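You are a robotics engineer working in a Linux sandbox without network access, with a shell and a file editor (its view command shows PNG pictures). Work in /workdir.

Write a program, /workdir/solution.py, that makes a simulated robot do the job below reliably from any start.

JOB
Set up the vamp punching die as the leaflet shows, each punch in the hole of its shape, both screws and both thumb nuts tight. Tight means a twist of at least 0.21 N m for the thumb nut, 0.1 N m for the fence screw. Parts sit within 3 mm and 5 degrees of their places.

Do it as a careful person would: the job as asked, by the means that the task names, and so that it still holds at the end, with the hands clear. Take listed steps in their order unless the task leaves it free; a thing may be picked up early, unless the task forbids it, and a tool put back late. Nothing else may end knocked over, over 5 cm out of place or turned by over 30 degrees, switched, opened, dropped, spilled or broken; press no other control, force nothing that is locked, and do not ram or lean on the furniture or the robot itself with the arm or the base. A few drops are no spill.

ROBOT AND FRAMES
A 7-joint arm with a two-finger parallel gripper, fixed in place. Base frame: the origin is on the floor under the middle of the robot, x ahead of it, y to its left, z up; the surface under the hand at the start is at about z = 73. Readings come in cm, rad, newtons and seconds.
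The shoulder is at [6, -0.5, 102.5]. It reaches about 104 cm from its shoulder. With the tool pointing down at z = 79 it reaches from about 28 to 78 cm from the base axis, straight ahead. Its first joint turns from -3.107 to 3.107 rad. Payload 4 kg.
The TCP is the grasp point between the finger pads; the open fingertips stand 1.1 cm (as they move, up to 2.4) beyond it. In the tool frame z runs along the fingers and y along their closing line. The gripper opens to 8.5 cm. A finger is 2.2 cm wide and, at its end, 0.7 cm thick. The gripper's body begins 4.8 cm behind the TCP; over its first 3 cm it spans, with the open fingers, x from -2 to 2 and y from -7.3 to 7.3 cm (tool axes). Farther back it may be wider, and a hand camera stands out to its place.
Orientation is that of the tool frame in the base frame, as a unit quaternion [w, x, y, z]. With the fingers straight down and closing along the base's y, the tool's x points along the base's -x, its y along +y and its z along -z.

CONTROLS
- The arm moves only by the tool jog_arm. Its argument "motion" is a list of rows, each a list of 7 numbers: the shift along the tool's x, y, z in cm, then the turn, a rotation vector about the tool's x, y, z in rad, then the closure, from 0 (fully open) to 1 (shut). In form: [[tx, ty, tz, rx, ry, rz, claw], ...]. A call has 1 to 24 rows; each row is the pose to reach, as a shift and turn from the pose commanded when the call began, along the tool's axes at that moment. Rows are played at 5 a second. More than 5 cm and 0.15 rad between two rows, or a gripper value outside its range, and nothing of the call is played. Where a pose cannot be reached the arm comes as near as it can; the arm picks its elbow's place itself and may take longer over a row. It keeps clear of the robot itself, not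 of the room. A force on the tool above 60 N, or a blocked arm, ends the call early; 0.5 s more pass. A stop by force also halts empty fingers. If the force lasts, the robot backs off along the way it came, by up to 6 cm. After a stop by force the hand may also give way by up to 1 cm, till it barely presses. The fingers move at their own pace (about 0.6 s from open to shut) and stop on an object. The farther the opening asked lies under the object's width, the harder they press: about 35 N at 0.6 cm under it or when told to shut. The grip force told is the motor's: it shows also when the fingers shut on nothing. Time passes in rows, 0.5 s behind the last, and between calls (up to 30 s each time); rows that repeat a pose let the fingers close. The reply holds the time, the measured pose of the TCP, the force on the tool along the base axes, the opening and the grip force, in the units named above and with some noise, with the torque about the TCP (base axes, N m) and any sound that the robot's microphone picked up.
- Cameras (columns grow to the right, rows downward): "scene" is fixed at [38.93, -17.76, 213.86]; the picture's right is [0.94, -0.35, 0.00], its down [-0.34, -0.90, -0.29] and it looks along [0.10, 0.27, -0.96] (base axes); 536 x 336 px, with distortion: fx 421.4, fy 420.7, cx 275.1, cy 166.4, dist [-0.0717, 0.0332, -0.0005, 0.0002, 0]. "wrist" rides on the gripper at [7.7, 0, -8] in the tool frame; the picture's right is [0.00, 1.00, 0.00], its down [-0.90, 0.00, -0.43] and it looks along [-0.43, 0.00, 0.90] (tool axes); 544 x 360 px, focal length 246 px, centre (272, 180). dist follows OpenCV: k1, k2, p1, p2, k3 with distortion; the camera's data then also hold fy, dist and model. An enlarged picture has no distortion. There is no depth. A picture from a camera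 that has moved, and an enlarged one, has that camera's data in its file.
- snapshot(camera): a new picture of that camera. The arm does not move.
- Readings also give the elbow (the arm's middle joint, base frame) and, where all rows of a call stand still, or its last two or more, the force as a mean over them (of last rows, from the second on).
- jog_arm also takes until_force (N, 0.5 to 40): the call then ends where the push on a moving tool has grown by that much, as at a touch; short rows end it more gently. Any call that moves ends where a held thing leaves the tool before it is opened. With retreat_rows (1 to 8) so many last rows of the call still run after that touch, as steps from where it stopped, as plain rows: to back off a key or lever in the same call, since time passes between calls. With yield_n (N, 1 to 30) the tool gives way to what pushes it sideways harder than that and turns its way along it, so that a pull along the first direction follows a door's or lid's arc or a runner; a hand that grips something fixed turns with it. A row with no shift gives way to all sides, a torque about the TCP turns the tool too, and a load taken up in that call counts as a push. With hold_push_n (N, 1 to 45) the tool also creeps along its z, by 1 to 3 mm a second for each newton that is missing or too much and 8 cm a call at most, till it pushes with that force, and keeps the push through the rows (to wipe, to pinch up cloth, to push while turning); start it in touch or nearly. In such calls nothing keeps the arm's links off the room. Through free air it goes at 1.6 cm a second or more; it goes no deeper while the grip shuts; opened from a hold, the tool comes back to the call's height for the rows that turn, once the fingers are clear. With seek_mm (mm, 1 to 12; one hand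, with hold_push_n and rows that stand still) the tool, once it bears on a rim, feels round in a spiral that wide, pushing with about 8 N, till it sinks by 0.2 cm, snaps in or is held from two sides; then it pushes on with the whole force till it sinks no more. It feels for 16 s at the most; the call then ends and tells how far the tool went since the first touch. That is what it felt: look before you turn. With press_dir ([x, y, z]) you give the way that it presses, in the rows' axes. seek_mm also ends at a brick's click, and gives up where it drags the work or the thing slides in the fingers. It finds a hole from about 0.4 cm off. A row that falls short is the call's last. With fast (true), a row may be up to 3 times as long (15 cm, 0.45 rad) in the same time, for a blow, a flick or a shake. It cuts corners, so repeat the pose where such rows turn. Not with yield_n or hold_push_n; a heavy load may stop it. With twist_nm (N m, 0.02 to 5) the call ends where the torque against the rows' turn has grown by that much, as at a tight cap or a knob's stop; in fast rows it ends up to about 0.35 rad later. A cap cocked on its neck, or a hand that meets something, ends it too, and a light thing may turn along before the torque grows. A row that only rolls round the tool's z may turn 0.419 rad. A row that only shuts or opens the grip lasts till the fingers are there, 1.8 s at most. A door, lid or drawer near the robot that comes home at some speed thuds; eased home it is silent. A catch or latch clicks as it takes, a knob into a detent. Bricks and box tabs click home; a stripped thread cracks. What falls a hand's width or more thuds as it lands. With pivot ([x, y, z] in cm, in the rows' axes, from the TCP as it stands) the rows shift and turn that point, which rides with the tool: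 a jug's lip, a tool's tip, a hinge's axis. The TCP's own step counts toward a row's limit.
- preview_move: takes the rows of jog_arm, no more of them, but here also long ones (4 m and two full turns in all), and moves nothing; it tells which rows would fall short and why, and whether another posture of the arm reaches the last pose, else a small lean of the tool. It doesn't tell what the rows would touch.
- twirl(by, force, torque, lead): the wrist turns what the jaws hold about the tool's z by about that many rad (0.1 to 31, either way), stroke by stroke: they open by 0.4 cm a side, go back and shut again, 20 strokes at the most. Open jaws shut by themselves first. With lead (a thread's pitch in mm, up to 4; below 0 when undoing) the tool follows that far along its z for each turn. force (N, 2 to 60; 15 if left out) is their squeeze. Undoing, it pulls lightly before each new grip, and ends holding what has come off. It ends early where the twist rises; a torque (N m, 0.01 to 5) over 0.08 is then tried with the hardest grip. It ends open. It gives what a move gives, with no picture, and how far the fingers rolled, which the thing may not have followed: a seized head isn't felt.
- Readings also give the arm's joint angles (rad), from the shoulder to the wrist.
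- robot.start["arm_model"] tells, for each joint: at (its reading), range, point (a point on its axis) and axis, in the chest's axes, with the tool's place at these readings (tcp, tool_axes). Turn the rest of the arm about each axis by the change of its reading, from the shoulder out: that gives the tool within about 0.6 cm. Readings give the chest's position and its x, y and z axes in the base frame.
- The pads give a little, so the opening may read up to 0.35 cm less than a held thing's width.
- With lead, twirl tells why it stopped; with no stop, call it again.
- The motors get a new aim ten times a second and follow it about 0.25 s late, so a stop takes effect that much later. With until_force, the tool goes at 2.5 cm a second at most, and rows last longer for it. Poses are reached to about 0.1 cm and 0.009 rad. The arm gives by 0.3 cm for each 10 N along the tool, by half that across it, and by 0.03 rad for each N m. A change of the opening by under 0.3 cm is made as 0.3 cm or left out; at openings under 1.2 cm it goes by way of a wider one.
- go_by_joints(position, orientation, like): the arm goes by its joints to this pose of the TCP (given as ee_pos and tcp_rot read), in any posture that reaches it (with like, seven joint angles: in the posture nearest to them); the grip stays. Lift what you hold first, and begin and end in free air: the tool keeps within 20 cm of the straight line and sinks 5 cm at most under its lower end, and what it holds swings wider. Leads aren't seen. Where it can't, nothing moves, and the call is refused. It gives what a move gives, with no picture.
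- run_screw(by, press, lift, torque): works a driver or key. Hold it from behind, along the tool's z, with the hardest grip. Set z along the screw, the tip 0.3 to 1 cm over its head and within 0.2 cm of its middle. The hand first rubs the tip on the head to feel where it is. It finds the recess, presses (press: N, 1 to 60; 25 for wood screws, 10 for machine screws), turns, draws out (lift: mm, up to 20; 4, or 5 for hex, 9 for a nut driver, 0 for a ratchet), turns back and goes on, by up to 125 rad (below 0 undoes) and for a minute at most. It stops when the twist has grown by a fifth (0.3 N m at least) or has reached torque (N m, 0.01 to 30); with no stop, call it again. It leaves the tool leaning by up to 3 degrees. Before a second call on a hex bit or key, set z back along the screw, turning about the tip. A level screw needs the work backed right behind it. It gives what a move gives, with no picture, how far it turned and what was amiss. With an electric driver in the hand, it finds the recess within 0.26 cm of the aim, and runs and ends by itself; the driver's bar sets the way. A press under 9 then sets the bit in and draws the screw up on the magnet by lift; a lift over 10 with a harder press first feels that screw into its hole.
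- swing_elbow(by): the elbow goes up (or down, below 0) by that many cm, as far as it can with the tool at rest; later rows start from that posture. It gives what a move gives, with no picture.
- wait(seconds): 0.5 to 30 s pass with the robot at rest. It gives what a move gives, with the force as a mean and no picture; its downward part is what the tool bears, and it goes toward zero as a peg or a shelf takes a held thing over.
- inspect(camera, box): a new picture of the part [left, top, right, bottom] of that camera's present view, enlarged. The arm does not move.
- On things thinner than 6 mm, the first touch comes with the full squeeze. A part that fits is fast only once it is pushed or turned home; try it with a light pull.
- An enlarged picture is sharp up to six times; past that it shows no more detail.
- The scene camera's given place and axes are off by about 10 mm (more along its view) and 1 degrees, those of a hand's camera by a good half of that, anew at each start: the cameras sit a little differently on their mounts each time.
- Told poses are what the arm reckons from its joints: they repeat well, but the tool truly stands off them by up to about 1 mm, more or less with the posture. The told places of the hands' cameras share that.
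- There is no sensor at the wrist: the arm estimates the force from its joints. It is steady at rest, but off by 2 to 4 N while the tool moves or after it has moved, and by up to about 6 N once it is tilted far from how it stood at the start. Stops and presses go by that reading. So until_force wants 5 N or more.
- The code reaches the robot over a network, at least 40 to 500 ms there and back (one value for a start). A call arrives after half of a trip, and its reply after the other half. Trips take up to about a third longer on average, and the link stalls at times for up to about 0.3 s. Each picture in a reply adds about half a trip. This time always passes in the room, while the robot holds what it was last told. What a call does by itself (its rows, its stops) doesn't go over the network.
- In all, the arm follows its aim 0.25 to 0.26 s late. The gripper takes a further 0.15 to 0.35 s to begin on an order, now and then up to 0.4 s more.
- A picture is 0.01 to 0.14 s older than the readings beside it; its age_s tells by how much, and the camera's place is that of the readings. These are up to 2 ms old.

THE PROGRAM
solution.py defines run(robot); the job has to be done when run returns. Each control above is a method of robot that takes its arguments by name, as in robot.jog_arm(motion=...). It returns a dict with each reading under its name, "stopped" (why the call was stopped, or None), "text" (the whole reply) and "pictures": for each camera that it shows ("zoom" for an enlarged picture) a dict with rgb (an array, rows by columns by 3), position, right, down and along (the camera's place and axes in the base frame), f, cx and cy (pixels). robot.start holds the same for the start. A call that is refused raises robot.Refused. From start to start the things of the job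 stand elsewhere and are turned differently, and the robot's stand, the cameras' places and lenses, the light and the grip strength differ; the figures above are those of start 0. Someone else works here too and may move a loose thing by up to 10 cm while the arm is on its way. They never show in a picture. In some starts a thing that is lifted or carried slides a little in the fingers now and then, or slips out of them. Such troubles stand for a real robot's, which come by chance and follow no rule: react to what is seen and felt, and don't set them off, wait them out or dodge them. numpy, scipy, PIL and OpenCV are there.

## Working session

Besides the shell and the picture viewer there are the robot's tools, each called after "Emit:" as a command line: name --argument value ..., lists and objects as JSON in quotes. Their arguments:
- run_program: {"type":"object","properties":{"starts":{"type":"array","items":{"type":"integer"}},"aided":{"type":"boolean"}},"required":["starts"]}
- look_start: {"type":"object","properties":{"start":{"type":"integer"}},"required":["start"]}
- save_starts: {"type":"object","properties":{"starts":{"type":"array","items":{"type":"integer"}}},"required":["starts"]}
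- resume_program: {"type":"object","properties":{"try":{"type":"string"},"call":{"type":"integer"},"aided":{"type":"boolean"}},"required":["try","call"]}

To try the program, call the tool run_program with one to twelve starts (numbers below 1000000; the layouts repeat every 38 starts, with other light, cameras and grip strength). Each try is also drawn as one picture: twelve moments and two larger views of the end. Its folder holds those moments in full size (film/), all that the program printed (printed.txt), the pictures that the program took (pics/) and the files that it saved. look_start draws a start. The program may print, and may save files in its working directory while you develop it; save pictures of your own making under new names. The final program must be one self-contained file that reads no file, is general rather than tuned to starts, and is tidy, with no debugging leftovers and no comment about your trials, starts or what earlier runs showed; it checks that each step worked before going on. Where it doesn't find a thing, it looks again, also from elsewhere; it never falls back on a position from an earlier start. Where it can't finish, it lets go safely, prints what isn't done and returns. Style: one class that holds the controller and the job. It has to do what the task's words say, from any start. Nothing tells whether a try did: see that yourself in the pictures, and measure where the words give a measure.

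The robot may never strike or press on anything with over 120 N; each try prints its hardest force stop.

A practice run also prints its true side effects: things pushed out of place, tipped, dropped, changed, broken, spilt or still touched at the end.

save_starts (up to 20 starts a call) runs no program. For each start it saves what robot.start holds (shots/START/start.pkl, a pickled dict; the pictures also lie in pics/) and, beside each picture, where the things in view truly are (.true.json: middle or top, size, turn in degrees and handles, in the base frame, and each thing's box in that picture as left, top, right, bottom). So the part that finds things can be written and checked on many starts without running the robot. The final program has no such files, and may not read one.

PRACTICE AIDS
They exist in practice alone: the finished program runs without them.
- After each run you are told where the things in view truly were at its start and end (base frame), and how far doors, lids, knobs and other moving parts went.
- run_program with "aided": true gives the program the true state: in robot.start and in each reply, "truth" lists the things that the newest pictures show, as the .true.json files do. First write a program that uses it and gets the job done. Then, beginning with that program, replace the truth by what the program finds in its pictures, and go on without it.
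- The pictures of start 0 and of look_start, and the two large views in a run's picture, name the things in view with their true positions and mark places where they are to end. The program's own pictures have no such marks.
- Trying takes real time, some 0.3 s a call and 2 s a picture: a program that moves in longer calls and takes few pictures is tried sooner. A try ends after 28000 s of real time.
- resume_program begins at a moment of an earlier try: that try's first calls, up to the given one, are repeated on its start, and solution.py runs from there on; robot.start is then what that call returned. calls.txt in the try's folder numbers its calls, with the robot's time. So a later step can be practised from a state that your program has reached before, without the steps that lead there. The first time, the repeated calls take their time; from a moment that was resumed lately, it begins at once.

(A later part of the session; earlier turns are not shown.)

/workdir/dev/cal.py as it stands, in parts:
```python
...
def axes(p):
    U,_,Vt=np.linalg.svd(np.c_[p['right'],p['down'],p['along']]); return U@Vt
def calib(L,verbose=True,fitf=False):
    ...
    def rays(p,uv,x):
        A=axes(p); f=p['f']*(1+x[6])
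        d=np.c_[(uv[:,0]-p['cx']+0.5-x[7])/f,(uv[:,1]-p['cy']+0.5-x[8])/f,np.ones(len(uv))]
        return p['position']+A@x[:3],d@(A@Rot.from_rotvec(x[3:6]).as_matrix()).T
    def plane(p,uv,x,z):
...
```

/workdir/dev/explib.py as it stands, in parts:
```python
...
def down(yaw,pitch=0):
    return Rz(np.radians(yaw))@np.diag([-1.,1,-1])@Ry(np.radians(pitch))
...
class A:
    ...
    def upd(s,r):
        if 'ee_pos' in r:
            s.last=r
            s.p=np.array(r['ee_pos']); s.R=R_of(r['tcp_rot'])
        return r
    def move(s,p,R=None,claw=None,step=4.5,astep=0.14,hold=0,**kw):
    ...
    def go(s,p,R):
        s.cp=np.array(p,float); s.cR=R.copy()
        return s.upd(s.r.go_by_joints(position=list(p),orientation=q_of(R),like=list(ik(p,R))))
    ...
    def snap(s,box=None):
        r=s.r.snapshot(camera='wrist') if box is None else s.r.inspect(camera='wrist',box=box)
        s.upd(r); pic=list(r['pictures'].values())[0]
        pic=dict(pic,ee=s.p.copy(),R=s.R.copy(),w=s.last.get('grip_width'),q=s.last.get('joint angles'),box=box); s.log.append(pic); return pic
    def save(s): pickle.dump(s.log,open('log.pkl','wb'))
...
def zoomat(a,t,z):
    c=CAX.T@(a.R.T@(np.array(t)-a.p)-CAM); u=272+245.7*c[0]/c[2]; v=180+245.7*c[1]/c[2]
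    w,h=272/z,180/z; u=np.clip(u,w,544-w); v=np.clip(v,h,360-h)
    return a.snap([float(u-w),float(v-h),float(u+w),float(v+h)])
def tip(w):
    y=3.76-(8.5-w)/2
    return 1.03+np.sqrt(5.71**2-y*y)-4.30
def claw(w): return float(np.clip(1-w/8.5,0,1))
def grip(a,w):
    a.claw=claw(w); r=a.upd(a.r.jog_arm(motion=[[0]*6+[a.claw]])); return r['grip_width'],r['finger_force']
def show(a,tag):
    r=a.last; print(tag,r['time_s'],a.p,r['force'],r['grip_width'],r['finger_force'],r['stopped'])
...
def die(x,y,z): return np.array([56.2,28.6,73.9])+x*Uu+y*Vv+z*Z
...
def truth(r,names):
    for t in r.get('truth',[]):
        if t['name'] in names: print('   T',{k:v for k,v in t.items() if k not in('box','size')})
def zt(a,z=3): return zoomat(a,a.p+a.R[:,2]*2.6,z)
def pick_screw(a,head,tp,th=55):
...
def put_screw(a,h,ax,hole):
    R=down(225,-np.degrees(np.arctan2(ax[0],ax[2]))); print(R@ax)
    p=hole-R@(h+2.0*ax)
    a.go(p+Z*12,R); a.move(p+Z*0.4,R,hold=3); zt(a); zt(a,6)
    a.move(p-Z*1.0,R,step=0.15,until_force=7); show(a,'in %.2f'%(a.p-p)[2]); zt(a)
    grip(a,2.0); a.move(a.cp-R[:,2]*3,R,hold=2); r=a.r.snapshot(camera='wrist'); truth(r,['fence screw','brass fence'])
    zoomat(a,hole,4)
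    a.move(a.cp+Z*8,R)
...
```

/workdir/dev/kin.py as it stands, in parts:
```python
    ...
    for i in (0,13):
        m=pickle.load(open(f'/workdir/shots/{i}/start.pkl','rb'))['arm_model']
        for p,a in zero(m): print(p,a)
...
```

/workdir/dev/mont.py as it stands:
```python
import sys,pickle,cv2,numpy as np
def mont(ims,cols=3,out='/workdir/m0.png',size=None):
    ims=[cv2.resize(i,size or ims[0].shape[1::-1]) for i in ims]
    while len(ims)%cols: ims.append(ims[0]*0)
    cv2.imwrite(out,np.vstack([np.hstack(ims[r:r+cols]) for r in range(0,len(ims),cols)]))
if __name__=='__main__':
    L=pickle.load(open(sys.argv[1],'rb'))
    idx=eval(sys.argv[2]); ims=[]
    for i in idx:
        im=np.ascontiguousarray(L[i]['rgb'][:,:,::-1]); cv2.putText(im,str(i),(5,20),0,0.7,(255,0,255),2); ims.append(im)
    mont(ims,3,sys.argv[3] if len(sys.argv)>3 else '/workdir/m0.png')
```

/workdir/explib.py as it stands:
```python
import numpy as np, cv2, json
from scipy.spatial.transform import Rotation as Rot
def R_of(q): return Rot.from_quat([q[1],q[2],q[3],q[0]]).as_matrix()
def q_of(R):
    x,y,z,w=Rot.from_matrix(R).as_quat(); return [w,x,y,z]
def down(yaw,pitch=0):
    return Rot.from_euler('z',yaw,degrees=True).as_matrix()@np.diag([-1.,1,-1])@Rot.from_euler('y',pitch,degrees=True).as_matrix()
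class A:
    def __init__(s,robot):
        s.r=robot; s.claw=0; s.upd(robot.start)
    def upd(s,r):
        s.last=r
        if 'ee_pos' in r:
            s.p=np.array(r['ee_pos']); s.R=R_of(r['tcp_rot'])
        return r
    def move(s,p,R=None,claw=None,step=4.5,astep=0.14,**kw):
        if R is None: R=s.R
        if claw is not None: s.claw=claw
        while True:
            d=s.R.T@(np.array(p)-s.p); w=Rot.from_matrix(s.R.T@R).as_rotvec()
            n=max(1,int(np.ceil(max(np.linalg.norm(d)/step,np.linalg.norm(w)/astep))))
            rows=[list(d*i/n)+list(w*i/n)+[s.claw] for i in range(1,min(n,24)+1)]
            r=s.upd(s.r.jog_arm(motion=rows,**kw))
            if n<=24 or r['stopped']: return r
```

View /workdir/m0.png

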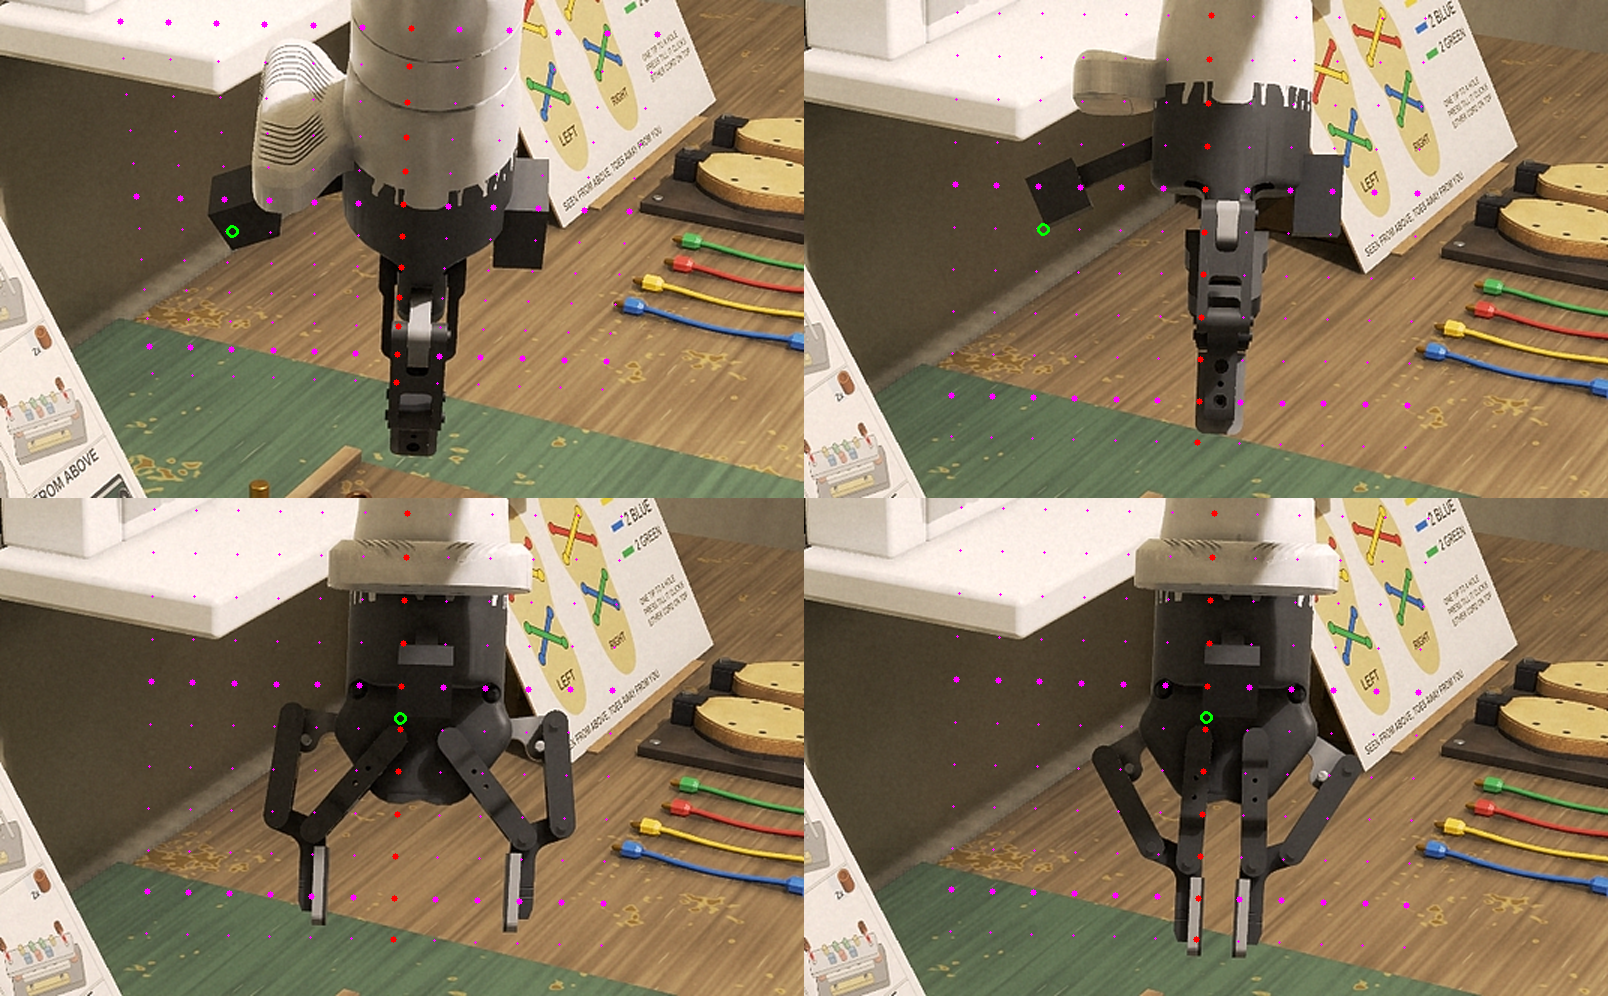

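```bash
cd /workdir
cat >> dev/explib.py <<'EOF'
def stage_screw(a,head,tp,to,az):
    d=np.array(tp)-head; d[2]=0; d/=np.linalg.norm(d)
    yaw=np.degrees(np.arctan2(d[1],d[0]))
    flip=0 if np.cos(np.radians(yaw-215))>0 else 180
    p=np.array(head)+0.3*d; p[2]=74.0+2.44
    R=down(yaw+flip)
    a.go(p+Z*10,R); grip(a,2.2); a.move(p+Z*2,R,hold=2); a.move(p,R,step=0.4,hold=2,until_force=8)
    print('stage',grip(a,0)); a.move(p+Z*8,R)
    d=np.array([np.cos(np.radians(az)),np.sin(np.radians(az)),0]); p=np.array(to)+0.3*d; p[2]=74.02+2.44
    R=down(az+flip); a.go(p+Z*8,R); a.move(p+Z,R); a.move(p,R,step=0.3,hold=2); grip(a,2.2); a.move(p+Z*8,R)
    h=np.array([to[0],to[1],74.45]); return h,h+2*d
def safe(f):
    def run(robot):
        a=A(robot)
        try: f(robot,a)
        finally: a.save()
    return run
EOF
cat dev/explib.py > solution.py; cat >> solution.py <<'EOF'
@safe
def run(robot,a):
    R=down(270-56.8)
    p=np.array([56.35,13.0,73.9+0.2+tip(1.8)])
    a.go(p+Z*15,R); grip(a,3.2); a.move(p+Z*6,R,hold=2)
    r=robot.snapshot(camera='wrist'); t=[t for t in r['truth'] if t['name']=='brass fence'][0]; print(t)
    p[:2]=t['centre'][:2]; R=down(t['yaw']+90)
    a.move(p+Z*2,R); a.move(p,R,step=0.5,hold=2)
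    print(grip(a,0)); a.move(p+Z*8,R)
    R=down(225); q=die(-0.03,-3.6,1.6+0.2+tip(1.8))
    a.move(q+Z*8,R); a.move(q+Z*0.6,R,hold=3); a.snap()
    a.move(q-Z*0.3,R,step=0.15,until_force=6); show(a,'fence %.2f'%(a.p-q)[2])
    grip(a,3); a.move(q+Z*8,R,hold=2); truth(robot.snapshot(camera='wrist'),['brass fence','die base'])
    zoomat(a,die(-4.5,-3.6,2.6),6); zoomat(a,die(4.5,-3.6,2.6),6)
    h,t=stage_screw(a,np.array([42.725,27.42,74.45]),np.array([41.09,26.34,74.2]),[54,17.5],-30)
    h,ax=pick_screw(a,h,t)
    print(h,ax)
    put_screw(a,h,ax,die(-4.53,-3.6,2.6))
EOF
```

```text
(no output)
```

Emit:
run_program --starts '[0]' --aided true

```text
start 0: the program crashed; ended at 32 s after 23 calls; force stops 0; side effects: vd screw0 is still touched; picture: runs/013_start0/film.png
truly, at the start (base frame, cm): nylon pad middle [42.2, 53.8, 74.4], turned 147.0 degrees; brass fence middle [56.4, 12.9, 74.4], turned 123.0 degrees; guide plate middle [38.2, 46.0, 74.4], turned -45.0 degrees; strike plate middle [31.8, 39.6, 75.1], turned -45.0 degrees; round punch middle [83.1, 16.5, 75.7], turned -89.0 degrees; round punch middle [79.1, 24.0, 75.7], turned -36.0 degrees; diamond punch middle [87.0, 1.0, 75.7], turned 150.0 degrees; diamond punch middle [51.2, 7.1, 75.7], turned -129.0 degrees; slot punch middle [41.5, 22.4, 74.5], turned -148.0 degrees; slot punch middle [87.6, 6.3, 74.5], turned -98.0 degrees; large punch middle [63.2, -0.6, 75.7], turned 4.0 degrees; rubber spring middle [70.3, 29.4, 75.1], turned 19.0 degrees; bronze bush middle [47.4, 2.4, 73.9], turned 140.0 degrees; rubber spring middle [68.3, 11.7, 75.1], turned 59.0 degrees; bronze bush middle [68.7, 0.7, 74.6], turned -70.0 degrees; thumb nut middle [67.8, 34.5, 74.7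], turned 22.0 degrees
truly, at the end (base frame, cm): nylon pad middle [42.2, 53.8, 74.4], turned 147.0 degrees; brass fence middle [56.7, 12.7, 74.4], turned 123.0 degrees; guide plate middle [38.2, 46.0, 74.4], turned -45.0 degrees; strike plate middle [31.8, 39.6, 75.1], turned -45.0 degrees; diamond punch middle [87.0, 1.0, 75.7], turned 150.0 degrees; diamond punch middle [51.2, 7.1, 75.7], turned -129.0 degrees; slot punch middle [41.5, 22.4, 74.5], turned -148.0 degrees; slot punch middle [87.6, 6.3, 74.5], turned -98.0 degrees; large punch middle [63.2, -0.6, 75.7], turned 4.0 degrees; rubber spring middle [70.3, 29.4, 75.1], turned 19.0 degrees; bronze bush middle [47.4, 2.4, 73.9], turned 140.0 degrees; rubber spring middle [68.3, 11.7, 75.1], turned 59.0 degrees; bronze bush middle [68.7, 0.7, 74.6], turned -70.0 degrees; thumb nut middle [67.8, 34.5, 74.7], turned 22.0 degrees; fence screw middle [42.0, 26.9, 82.3], turned -92.0 degrees; thumb nut middle [65.1, 4.8, 74.7], turned 30.0 degrees
{'name': 'brass fence', 'centre': [56.4, 12.9, 74.4], 'size': [12.4, 1.8, 1.0], 'yaw': 123.0, 'tilt': 0, 'foot_top_z': [73.9, 74.9]}
(0.0, 24.8)
fence -0.23 20.4 [53.66 26.1  77.9 ] [-0.5, 0.8, 3.8] 0.0 24.5 None
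   T {'name': 'brass fence', 'centre': [56.7, 12.7, 74.4], 'yaw': 123.0, 'tilt': 0, 'foot_top_z': [73.9, 74.9]}
stage (1.03, 35.2)
Traceback (most recent call last):
  File "solution.py", line 109, in run
    try: f(robot,a)
         ~^^^^^^^^^
  File "solution.py", line 126, in run
    h,t=stage_screw(a,np.array([42.725,27.42,74.45]),np.array([41.09,26.34,74.2]),[54,17.5],-30)
        ~~~~~~~~~~~^^^^^^^^^^^^^^^^^^^^^^^^^^^^^^^^^^^^^^^^^^^^^^^^^^^^^^^^^^^^^^^^^^^^^^^^^^^^^
  File "solution.py", line 103, in stage_screw
    d=np.array([np.cos(np.radians(az)),np.sin(np.radians(az)),0]); p=np.array(to)+0.3*d; p[2]=74.02+2.44
                                                                     ~~~~~~~~~~~~^~~~~~
ValueError: operands could not be broadcast together with shapes (2,) (3,)
```

```bash
cd /workdir; rm -f m0.png; tail -1 runs/013_start0/calls.txt; python3 dev/mont.py runs/013_start0/log.pkl "range(len(L))"
```

```text
23 31.6 s jog_arm
```

View /workdir/m0.png

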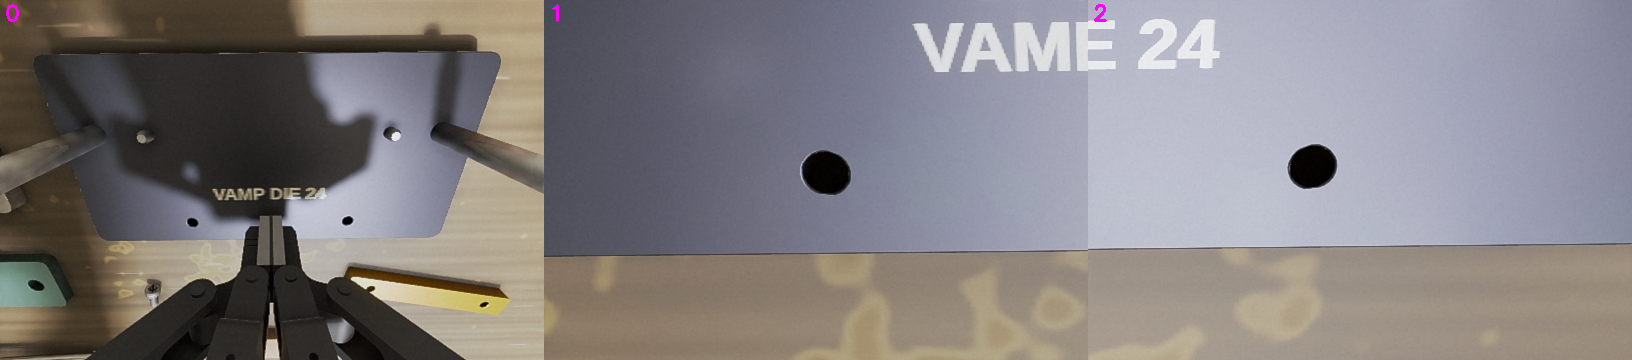

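```bash
cd /workdir
sed -i 's/p=np.array(to)+0.3\*d; p\[2\]=74.02/p=np.r_[to,0]+0.3*d; p[2]=74.02/' dev/explib.py
cat dev/explib.py > solution.py; cat >> solution.py <<'EOF'
@safe
def run(robot,a):
    R=down(123.2)
    p=np.array([56.35,13.0,73.9+0.2+tip(1.8)])
    a.go(p+Z*15,R); grip(a,3.2); a.move(p+Z*6,R,hold=2)
    r=robot.snapshot(camera='wrist'); t=[t for t in r['truth'] if t['name']=='brass fence'][0]
    p[:2]=t['centre'][:2]; R=down(t['yaw'])
    a.move(p+Z*2,R); a.move(p,R,step=0.5,hold=2,until_force=8)
    print(grip(a,0)); a.move(p+Z*8,R)
    R=down(135); q=die(-0.03,-3.6,1.6+0.2+tip(1.8))
    a.move(q+Z*8,R); a.move(q+Z*0.6,R,hold=3); a.snap()
    a.move(q-Z*0.3,R,step=0.15,until_force=6); show(a,'fence %.2f'%(a.p-q)[2])
    grip(a,3); a.move(q+Z*8,R,hold=2); truth(robot.snapshot(camera='wrist'),['brass fence','die base'])
    zoomat(a,die(-4.5,-3.6,2.6),6); zoomat(a,die(4.5,-3.6,2.6),6)
    h,t=stage_screw(a,np.array([42.725,27.42,74.45]),np.array([41.09,26.34,74.2]),[55,15],-30)
    h,ax=pick_screw(a,h,t)
    print(h,ax)
    put_screw(a,h,ax,die(-4.53,-3.6,2.6))
EOF
```

```text
(no output)
```

Emit:
run_program --starts '[0]' --aided true

```text
start 0: the program ran to its end; ended at 92 s after 47 calls; force stops 0; side effects: none; picture: runs/014_start0/film.png
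truly, at the start (base frame, cm): nylon pad middle [42.2, 53.8, 74.4], turned 147.0 degrees; brass fence middle [56.4, 12.9, 74.4], turned 123.0 degrees; guide plate middle [38.2, 46.0, 74.4], turned -45.0 degrees; strike plate middle [31.8, 39.6, 75.1], turned -45.0 degrees; round punch middle [83.1, 16.5, 75.7], turned -89.0 degrees; round punch middle [79.1, 24.0, 75.7], turned -36.0 degrees; diamond punch middle [87.0, 1.0, 75.7], turned 150.0 degrees; diamond punch middle [51.2, 7.1, 75.7], turned -129.0 degrees; slot punch middle [41.5, 22.4, 74.5], turned -148.0 degrees; slot punch middle [87.6, 6.3, 74.5], turned -98.0 degrees; large punch middle [63.2, -0.6, 75.7], turned 4.0 degrees; rubber spring middle [70.3, 29.4, 75.1], turned 19.0 degrees; bronze bush middle [47.4, 2.4, 73.9], turned 140.0 degrees; rubber spring middle [68.3, 11.7, 75.1], turned 59.0 degrees; bronze bush middle [68.7, 0.7, 74.6], turned -70.0 degrees; thumb nut middle [67.8, 34.5, 74.7], turned 22.0 degrees
truly, at the end (base frame, cm): nylon pad middle [42.2, 53.8, 74.4], turned 147.0 degrees; brass fence middle [53.7, 26.0, 76.0], turned 135.0 degrees; guide plate middle [38.2, 46.0, 74.4], turned -45.0 degrees; strike plate middle [31.8, 39.6, 75.1], turned -45.0 degrees; diamond punch middle [87.0, 1.0, 75.7], turned 150.0 degrees; diamond punch middle [51.2, 7.1, 75.7], turned -129.0 degrees; slot punch middle [41.5, 22.4, 74.5], turned -148.0 degrees; slot punch middle [87.6, 6.3, 74.5], turned -98.0 degrees; large punch middle [63.2, -0.6, 75.7], turned 4.0 degrees; rubber spring middle [70.3, 29.4, 75.1], turned 19.0 degrees; bronze bush middle [47.4, 2.4, 73.9], turned 140.0 degrees; rubber spring middle [68.3, 11.7, 75.1], turned 59.0 degrees; bronze bush middle [68.7,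 0.7, 74.6], turned -70.0 degrees; thumb nut middle [67.8, 34.5, 74.7], turned 22.0 degrees; fence screw middle [50.4, 29.2, 76.4], turned 60.0 degrees; thumb nut middle [65.1, 4.8, 74.7], turned 30.0 degrees
(1.8, 35.3)
fence 0.02 25.6 [53.73 26.07 78.15] [-0.8, 1.6, 2.2] 1.8 34.6 stopped in row 6: the force on the tool changed by as much as was asked; the commanded pose now lies on the row's line, as far along as the tool got
   T {'name': 'brass fence', 'centre': [53.6, 26.0, 76.0], 'yaw': 135.0, 'tilt': 0, 'foot_top_z': [75.5, 76.5]}
stage (1.03, 35.3)
down 71.7 [53.97 15.61 76.25] [-0.7, -0.9, 1.2] 2.24 0.0 None
(1.03, 35.0)
up 74.4 [53.9  15.65 86.29] [0.5, -0.6, 0.3] 1.03 35.2 None
[-0.789 -0.     2.1  ] [ 0.423 -0.     0.906]
[-0.  0. -1.]
in -1.00 88.7 [51.61 30.41 79.07] [0.2, 0.4, 2.2] 1.03 34.6 None
   T {'name': 'brass fence', 'centre': [53.7, 26.0, 76.0], 'yaw': 135.0, 'tilt': 0, 'foot_top_z': [75.5, 76.5]}
   T {'name': 'fence screw', 'centre': [50.4, 29.2, 76.4], 'yaw': 60.0, 'tilt': 0, 'foot_top_z': [75.3, 77.5]}
```

```bash
cd /workdir; rm -f m0.png; tail -1 runs/014_start0/calls.txt; python3 dev/mont.py runs/014_start0/log.pkl "range(len(L))"
```

```text
47 92.3 s jog_arm
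```

View /workdir/m0.png

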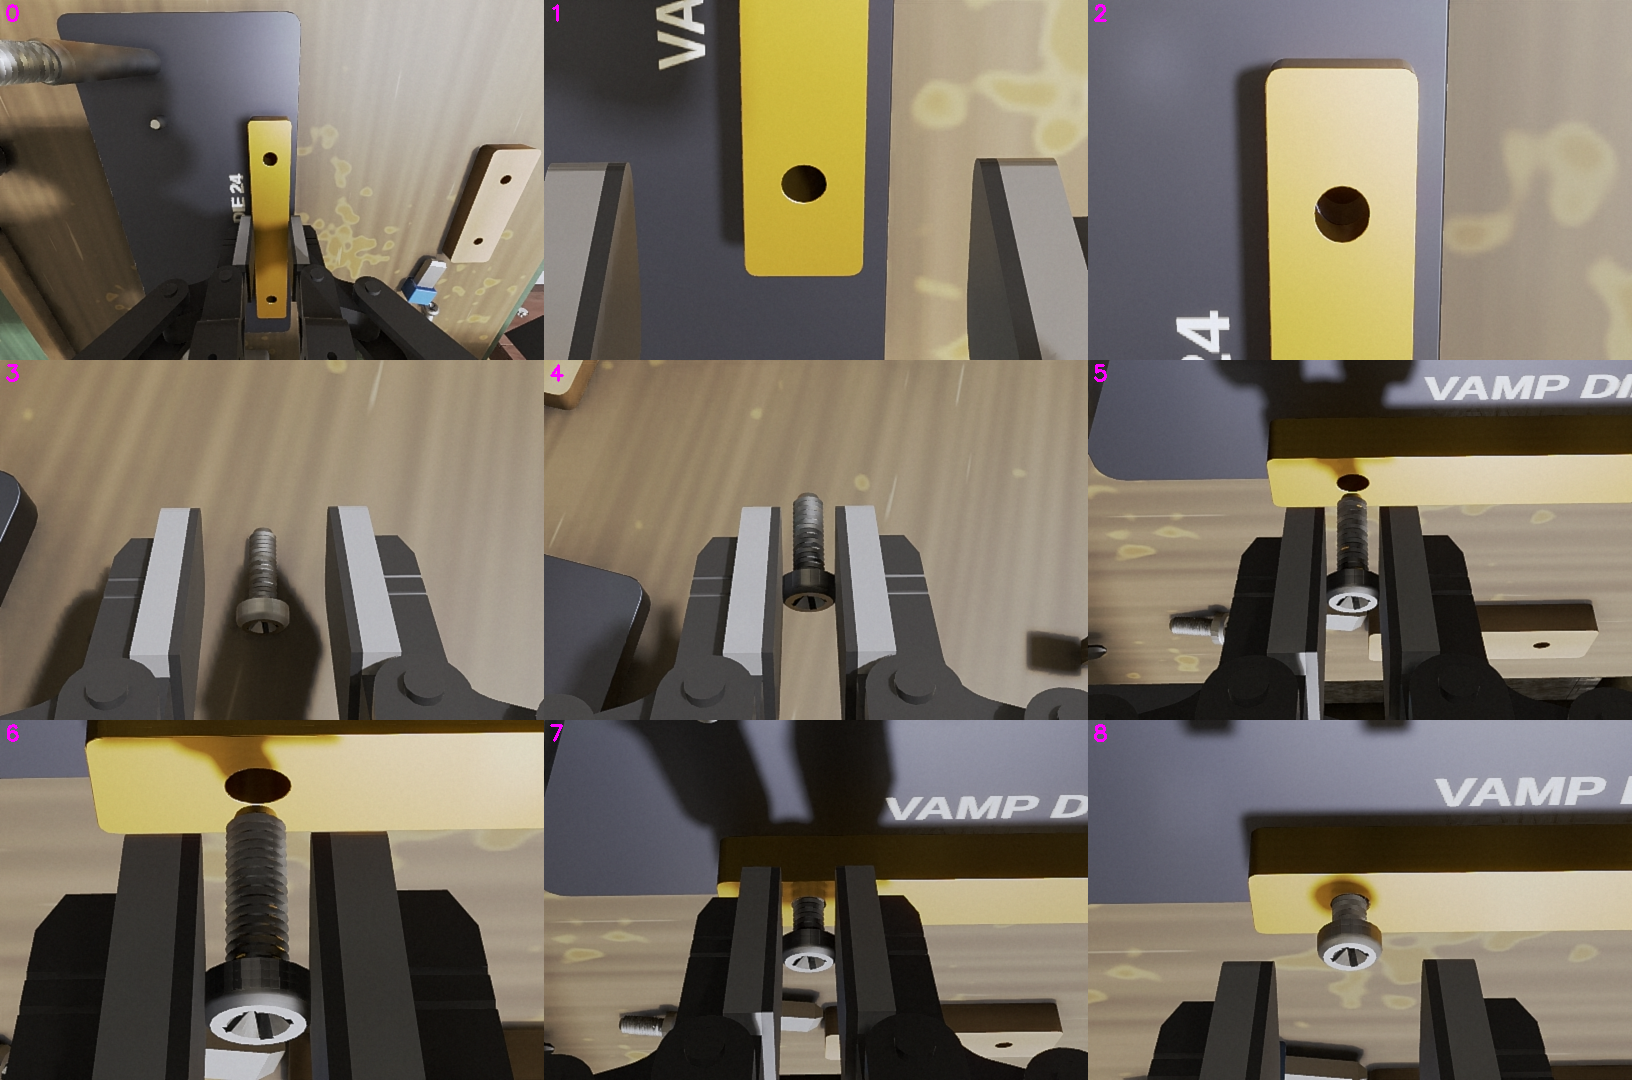

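```bash
cd /workdir
cat >> dev/explib.py <<'EOF'
def brief(r):
    keep=[l for l in r['text'].split('\n') if not l.startswith(('chest','elbow','joints allow','tcp_rot','finger_force'))]
    print(' | '.join(keep))
def sync(a): a.cp=a.p.copy(); a.cR=a.R.copy()
EOF
cat dev/explib.py > solution.py; cat >> solution.py <<'EOF'
@safe
def run(robot,a):
    a.claw=claw(2.0)
    R=down(225)
    q=die(-4.53,-3.6,3.17+0.1+2.44)
    a.move(q+Z*6,R); a.move(q+Z*1,R,hold=2); a.move(q,R,step=0.3,hold=3); zt(a,5)
    for k in range(3):
        r=a.upd(robot.twirl(by=25,force=15,lead=1,torque=0.15)); brief(r); sync(a)
        r=robot.snapshot(camera='wrist'); truth(r,['fence screw']); zt(a,5)
    a.move(a.p+Z*8,R)
EOF
```

```text
(no output)
```

Emit:
resume_program --try "014_start0" --call 47 --aided true

```text
start 0: the program ran to its end; ended at 274 s after 14 calls; force stops 0; side effects: none; picture: runs/015_start0/film.png
truly, at the start (base frame, cm): nylon pad middle [42.2, 53.8, 74.4], turned 147.0 degrees; brass fence middle [56.4, 12.9, 74.4], turned 123.0 degrees; guide plate middle [38.2, 46.0, 74.4], turned -45.0 degrees; strike plate middle [31.8, 39.6, 75.1], turned -45.0 degrees; round punch middle [83.1, 16.5, 75.7], turned -89.0 degrees; round punch middle [79.1, 24.0, 75.7], turned -36.0 degrees; diamond punch middle [87.0, 1.0, 75.7], turned 150.0 degrees; diamond punch middle [51.2, 7.1, 75.7], turned -129.0 degrees; slot punch middle [41.5, 22.4, 74.5], turned -148.0 degrees; slot punch middle [87.6, 6.3, 74.5], turned -98.0 degrees; large punch middle [63.2, -0.6, 75.7], turned 4.0 degrees; rubber spring middle [70.3, 29.4, 75.1], turned 19.0 degrees; bronze bush middle [47.4, 2.4, 73.9], turned 140.0 degrees; rubber spring middle [68.3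, 11.7, 75.1], turned 59.0 degrees; bronze bush middle [68.7, 0.7, 74.6], turned -70.0 degrees; thumb nut middle [67.8, 34.5, 74.7], turned 22.0 degrees
truly, at the end (base frame, cm): nylon pad middle [42.2, 53.8, 74.4], turned 147.0 degrees; brass fence middle [53.7, 26.0, 76.0], turned 135.0 degrees; guide plate middle [38.2, 46.0, 74.4], turned -45.0 degrees; strike plate middle [31.8, 39.6, 75.1], turned -45.0 degrees; diamond punch middle [87.0, 1.0, 75.7], turned 150.0 degrees; diamond punch middle [51.2, 7.1, 75.7], turned -129.0 degrees; slot punch middle [41.5, 22.4, 74.5], turned -148.0 degrees; slot punch middle [87.6, 6.3, 74.5], turned -98.0 degrees; large punch middle [63.2, -0.6, 75.7], turned 4.0 degrees; rubber spring middle [70.3, 29.4, 75.1], turned 19.0 degrees; bronze bush middle [47.4, 2.4, 73.9], turned 140.0 degrees; rubber spring middle [68.3, 11.7, 75.1], turned 59.0 degrees; bronze bush middle [68.7, 0.7, 74.6], turned -70.0 degrees; thumb nut middle [67.8, 34.5, 74.7], turned 22.0 degrees; fence screw middle [50.4, 29.2, 75.8], turned 51.0 degrees; thumb nut middle [65.1, 4.8, 74.7], turned 30.0 degrees
time_s: 159.5 | ee_pos: [50.41, 29.22, 79.35] | force: [-0.8, 0.2, 0.0] | mean force: [-0.74, 0.41, 0.15] | moment: [0.05, -0.29, 0.15] | grip_width: 1.61 | joint angles: [1.004, 0.908, 0.761, 1.541, -0.717, 0.99, -2.899] | fingers rolled: 16.232 | strokes: 6
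   T {'name': 'fence screw', 'centre': [50.4, 29.2, 76.1], 'yaw': -140.0, 'tilt': 0, 'foot_top_z': [75.0, 77.2]}
time_s: 230.2 | ee_pos: [50.34, 29.2, 79.03] | force: [-0.1, 1.8, 0.2] | mean force: [-0.27, 1.72, 0.3] | moment: [-0.22, -0.13, -0.03] | grip_width: 1.72 | joint angles: [1.005, 0.906, 0.756, 1.557, -0.723, 0.965, -2.899] | fingers rolled: 15.708 | strokes: 6
   T {'name': 'fence screw', 'centre': [50.4, 29.2, 75.9], 'yaw': 40.0, 'tilt': 0, 'foot_top_z': [74.8, 77.0]}
time_s: 269.3 | ee_pos: [50.41, 29.21, 78.97] | force: [0.2, 1.0, -0.6] | mean force: [0.21, 0.99, -0.62] | moment: [-0.05, -0.11, 0.11] | grip_width: 1.61 | joint angles: [0.876, 0.843, 0.518, 1.559, -0.524, 0.867, -2.084] | fingers rolled: 5.742 | strokes: 4 | stopped: the twist at the wrist rose to the torque asked for
   T {'name': 'fence screw', 'centre': [50.4, 29.2, 75.8], 'yaw': 51.0, 'tilt': 0, 'foot_top_z': [74.7, 76.9]}
   T {'name': 'fence screw', 'centre': [37.6, 24.2, 74.3], 'yaw': -155.0, 'tilt': 80, 'foot_top_z': [73.5, 75.1]}
```

```bash
cd /workdir; rm -f m0.png; d=$(ls -d runs/* | tail -1); echo $d; tail -1 $d/calls.txt; head -c 1500 $d/printed.txt; python3 dev/mont.py $d/log.pkl "range(len(L))"
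```

```text
runs/015_start0
61 274.1 s jog_arm
time_s: 159.5 | ee_pos: [50.41, 29.22, 79.35] | force: [-0.8, 0.2, 0.0] | mean force: [-0.74, 0.41, 0.15] | moment: [0.05, -0.29, 0.15] | grip_width: 1.61 | joint angles: [1.004, 0.908, 0.761, 1.541, -0.717, 0.99, -2.899] | fingers rolled: 16.232 | strokes: 6
   T {'name': 'fence screw', 'centre': [50.4, 29.2, 76.1], 'yaw': -140.0, 'tilt': 0, 'foot_top_z': [75.0, 77.2]}
time_s: 230.2 | ee_pos: [50.34, 29.2, 79.03] | force: [-0.1, 1.8, 0.2] | mean force: [-0.27, 1.72, 0.3] | moment: [-0.22, -0.13, -0.03] | grip_width: 1.72 | joint angles: [1.005, 0.906, 0.756, 1.557, -0.723, 0.965, -2.899] | fingers rolled: 15.708 | strokes: 6
   T {'name': 'fence screw', 'centre': [50.4, 29.2, 75.9], 'yaw': 40.0, 'tilt': 0, 'foot_top_z': [74.8, 77.0]}
time_s: 269.3 | ee_pos: [50.41, 29.21, 78.97] | force: [0.2, 1.0, -0.6] | mean force: [0.21, 0.99, -0.62] | moment: [-0.05, -0.11, 0.11] | grip_width: 1.61 | joint angles: [0.876, 0.843, 0.518, 1.559, -0.524, 0.867, -2.084] | fingers rolled: 5.742 | strokes: 4 | stopped: the twist at the wrist rose to the torque asked for
   T {'name': 'fence screw', 'centre': [50.4, 29.2, 75.8], 'yaw': 51.0, 'tilt': 0, 'foot_top_z': [74.7, 76.9]}
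   T {'name': 'fence screw', 'centre': [37.6, 24.2, 74.3], 'yaw': -155.0, 'tilt': 80, 'foot_top_z': [73.5, 75.1]}
```

View /workdir/m0.png

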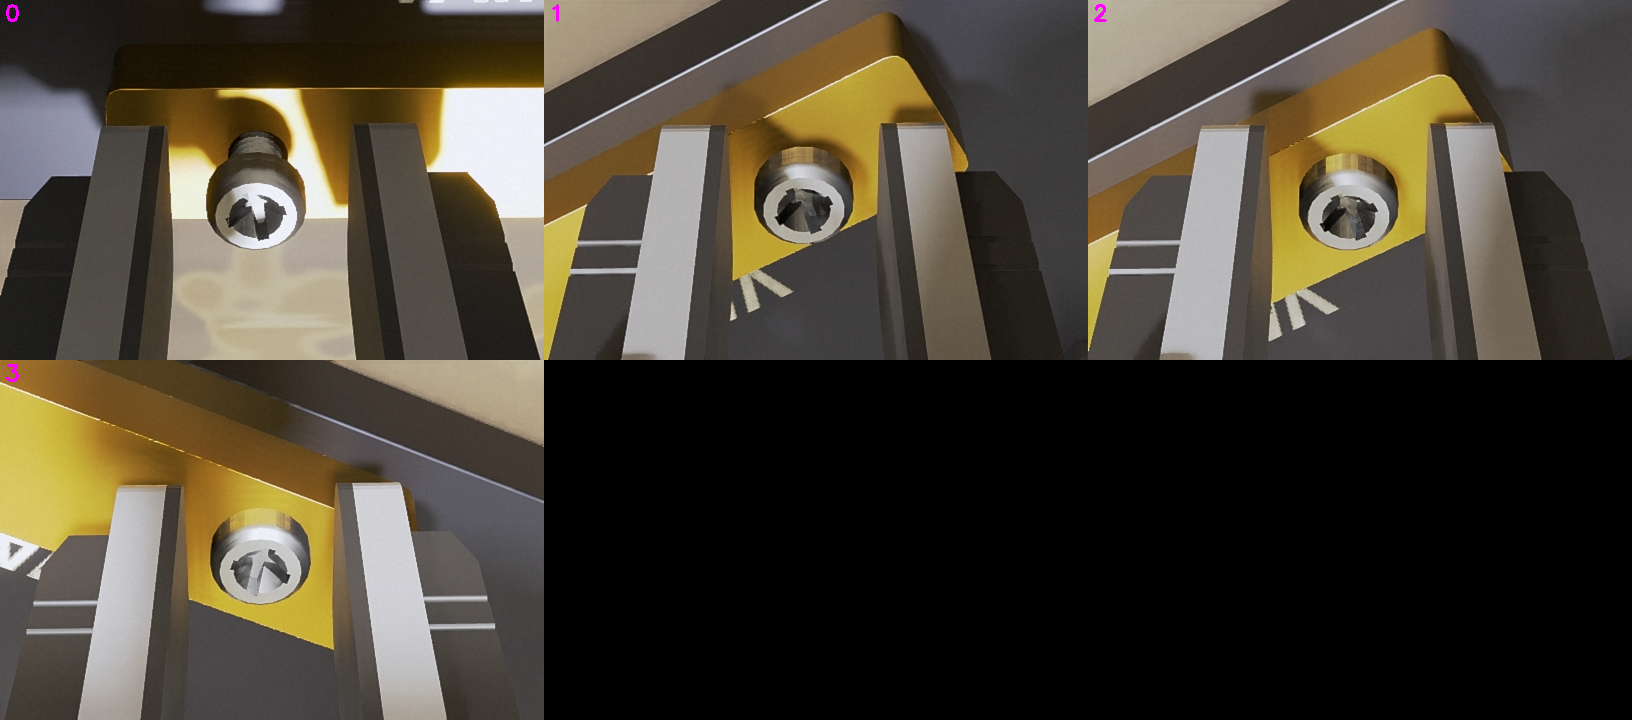

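```bash
cd /workdir
for d in 008_start0 009_start0 013_start0 014_start0 015_start0; do echo $d; stat -c '%y %n' runs/$d/solution.py runs/$d/printed.txt runs/$d/film.png runs/$d/log.pkl | cut -c12-19,36-; done; stat -c '%y %n' runs/014_start0/pics/*.png runs/015_start0/pics/*.png| cut -c12-19,36-; cat runs/014_start0/calls.txt | tr '\n' ';'
```

```text
008_start0
00:32:19 runs/008_start0/solution.py
00:33:46 runs/008_start0/printed.txt
00:00:00 runs/008_start0/film.png
00:33:46 runs/008_start0/log.pkl
009_start0
00:35:48 runs/009_start0/solution.py
00:36:36 runs/009_start0/printed.txt
00:00:00 runs/009_start0/film.png
00:36:40 runs/009_start0/log.pkl
013_start0
00:55:45 runs/013_start0/solution.py
00:56:38 runs/013_start0/printed.txt
00:00:00 runs/013_start0/film.png
00:56:38 runs/013_start0/log.pkl
014_start0
01:31:47 runs/014_start0/solution.py
01:34:36 runs/014_start0/printed.txt
00:00:00 runs/014_start0/film.png
01:34:38 runs/014_start0/log.pkl
015_start0
01:51:07 runs/015_start0/solution.py
02:05:07 runs/015_start0/printed.txt
00:00:00 runs/015_start0/film.png
02:05:14 runs/015_start0/log.pkl
00:00:00 runs/014_start0/pics/000_scene.png
00:00:00 runs/014_start0/pics/000_wrist.png
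00:00:00 runs/014_start0/pics/005_wrist.png
00:00:00 runs/014_start0/pics/014_wrist.png
00:00:00 runs/014_start0/pics/019_wrist.png
00:00:00 runs/014_start0/pics/020_zoom.png
00:00:00 runs/014_start0/pics/021_zoom.png
00:00:00 runs/014_start0/pics/040_zoom.png
00:00:00 runs/014_start0/pics/045_zoom.png
00:00:00 runs/014_start0/pics/049_zoom.png
00:00:00 runs/014_start0/pics/050_zoom.png
00:00:00 runs/014_start0/pics/052_zoom.png
00:00:00 runs/014_start0/pics/056_wrist.png
00:00:00 runs/014_start0/pics/057_zoom.png
00:00:00 runs/015_start0/pics/064_zoom.png
00:00:00 runs/015_start0/pics/067_wrist.png
00:00:00 runs/015_start0/pics/068_zoom.png
00:00:00 runs/015_start0/pics/071_wrist.png
00:00:00 runs/015_start0/pics/072_zoom.png
00:00:00 runs/015_start0/pics/075_wrist.png
00:00:00 runs/015_start0/pics/076_zoom.png
1 11.6 s go_by_joints;2 12.9 s jog_arm;3 14.3 s jog_arm;4 14.4 s snapshot;5 15.2 s jog_arm;6 16.9 s jog_arm;7 18.1 s jog_arm;8 19.8 s jog_arm;9 21.9 s jog_arm;10 23.5 s jog_arm;11 23.6 s snapshot;12 25.6 s jog_arm;13 26.9 s jog_arm;14 29.0 s jog_arm;15 29.1 s snapshot;16 29.2 s inspect;17 29.3 s inspect;18 33.6 s go_by_joints;19 34.6 s jog_arm;20 36.0 s jog_arm;21 37.9 s jog_arm;22 39.1 s jog_arm;23 40.1 s jog_arm;24 47.7 s go_by_joints;25 48.6 s jog_arm;26 50.4 s jog_arm;27 51.6 s jog_arm;28 52.5 s jog_arm;29 67.3 s go_by_joints;30 68.0 s jog_arm;31 69.6 s jog_arm;32 69.7 s inspect;33 71.7 s jog_arm;34 72.9 s jog_arm;35 74.4 s jog_arm;36 74.5 s inspect;37 84.2 s go_by_joints;38 85.9 s jog_arm;39 86.0 s inspect;40 86.1 s inspect;41 88.7 s jog_arm;42 88.8 s inspect;43 90.0 s jog_arm;44 91.1 s jog_arm;45 91.2 s snapshot;46 91.3 s inspect;47 92.3 s jog_arm;
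```

```bash
cd /workdir
cat > dev/frames.py <<'EOF'
import json,glob,numpy as np
def things(i):
    th={}
    for f in glob.glob(f'/workdir/shots/{i}/pics/*.true.json'):
        for t in json.load(open(f))['things']: th[(t['name'],tuple(t['centre']))]=t
    return list(th.values())
def dieframe(i):
    g=[t for t in things(i%38) if t['name']=='guide plate'][0]; a=np.radians(g['yaw'])
    U=np.array([[np.cos(a),-np.sin(a),0],[np.sin(a),np.cos(a),0],[0,0,1]])
    return np.array([*g['centre'][:2],73.9])+U@[25.0,0.4,0],U
EOF
cat > dev/rect.py <<'EOF'
import pickle,cv2,numpy as np
from frames import *
from cal import axes
from mont import mont
ims=[]
for i in range(20):
    o,U=dieframe(i); p=pickle.load(open(f'/workdir/shots/{i}/start.pkl','rb'))['pictures']['scene']
    x,y=np.meshgrid(np.arange(-50,50,.2),np.arange(36,-32,-.2)); P=o+np.stack([x,y,0*x],-1)@U.T
    c=(P-p['position'])@axes(p); a=c[...,0]/c[...,2]; b=c[...,1]/c[...,2]; r=a*a+b*b; k=1+p['dist'][0]*r+p['dist'][1]*r*r
    im=cv2.remap(p['rgb'][:,:,::-1],(p['cx']+p['f']*a*k).astype('f4'),(p['cy']+p['fy']*b*k).astype('f4'),cv2.INTER_CUBIC)
    for gx in range(0,500,50):
        for gy in range(30,340,50): cv2.circle(im,(gx,gy),1,(255,0,255),-1)
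    cv2.putText(im,str(i),(5,20),0,0.7,(255,0,255),2); ims.append(im)
    print(i,o[:2].round(1),np.hypot(*o[:2]).round(1),' '.join('%s(%.0f,%.0f,%.0f)'%(t['name'].split()[0][:3]+t['name'].split()[1][0],*(U.T@(t['centre']-o))[:2],t['yaw']-np.degrees(np.arctan2(U[1,0],U[0,0]))) for t in things(i) if t['name'] in('nylon pad','brass fence','strike plate','fence screw')))
mont([ims[i] for i in (1,2,3,5,8,9,11,13,15,17,18,19)],3)
EOF
cd dev; python3 rect.py
```

```text
0 [56.2 28.6] 63.0 nylp(-28,8,192) braf(11,-11,168) strp(-25,-9,0)
1 [56.2 28.6] 63.0 nylp(-22,9,0) braf(10,-13,91) strp(-25,-9,0)
2 [49.1 28.6] 56.8 nylp(-22,9,0) braf(11,-16,-101) strp(-25,-9,0)
3 [49.1 42.7] 65.0 nylp(-22,9,0) braf(0,-10,0) strp(-25,-9,0)
4 [56.2 21.5] 60.1 nylp(-22,9,0) braf(-1,-11,-33) strp(-25,-9,0)
5 [45.6 39.2] 60.1 nylp(-22,9,0) braf(-5,-9,-12) strp(-25,-9,0)
6 [49.1 28.6] 56.8 nylp(-22,9,0) braf(8,-10,0) strp(-25,-9,0) fens(-10,-11,-52)
7 [52.7 25. ] 58.3 nylp(-22,9,0) braf(3,-12,132) strp(-25,-9,0)
8 [ 49.9 -24.5] 55.6 nylp(-22,9,0) braf(-4,-9,200) strp(-25,-9,0)
9 [45.6 32.1] 55.7 nylp(-22,9,0) braf(-3,10,171) strp(-25,-9,0)
10 [49.1 42.7] 65.0 nylp(-22,9,0) braf(-10,13,-1) strp(-25,-9,0)
11 [52.6 39.2] 65.6 nylp(-22,9,0) braf(0,-10,0) strp(-25,-9,0)
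12 [52.7 39.2] 65.7 nylp(-22,9,0) braf(-0,-10,0) strp(-25,-9,0)
13 [49.9 -9.5] 50.8 nylp(-22,9,0) braf(14,7,267) strp(-25,-11,186) fens(14,-16,202)
14 [56.2 28.6] 63.0 nylp(-24,8,186) braf(4,-12,19) strp(-25,-9,0)
15 [ 49.9 -19.5] 53.6 nylp(-22,9,0) braf(-0,-10,0) strp(-27,-11,-11)
16 [ 49.9 -19.5] 53.6 nylp(-22,9,0) braf(-5,-12,246) strp(-25,-9,0)
17 [ 49.9 -19.5] 53.6 nylp(-22,9,0) braf(-2,-10,185) strp(-25,-9,0)
18 [38.5 39.2] 54.9 nylp(-22,9,0) braf(6,-9,8) strp(-25,-9,0)
19 [ 49.9 -14.5] 52.0 nylp(-22,9,0) braf(12,-10,23) strp(-25,-9,0)
```

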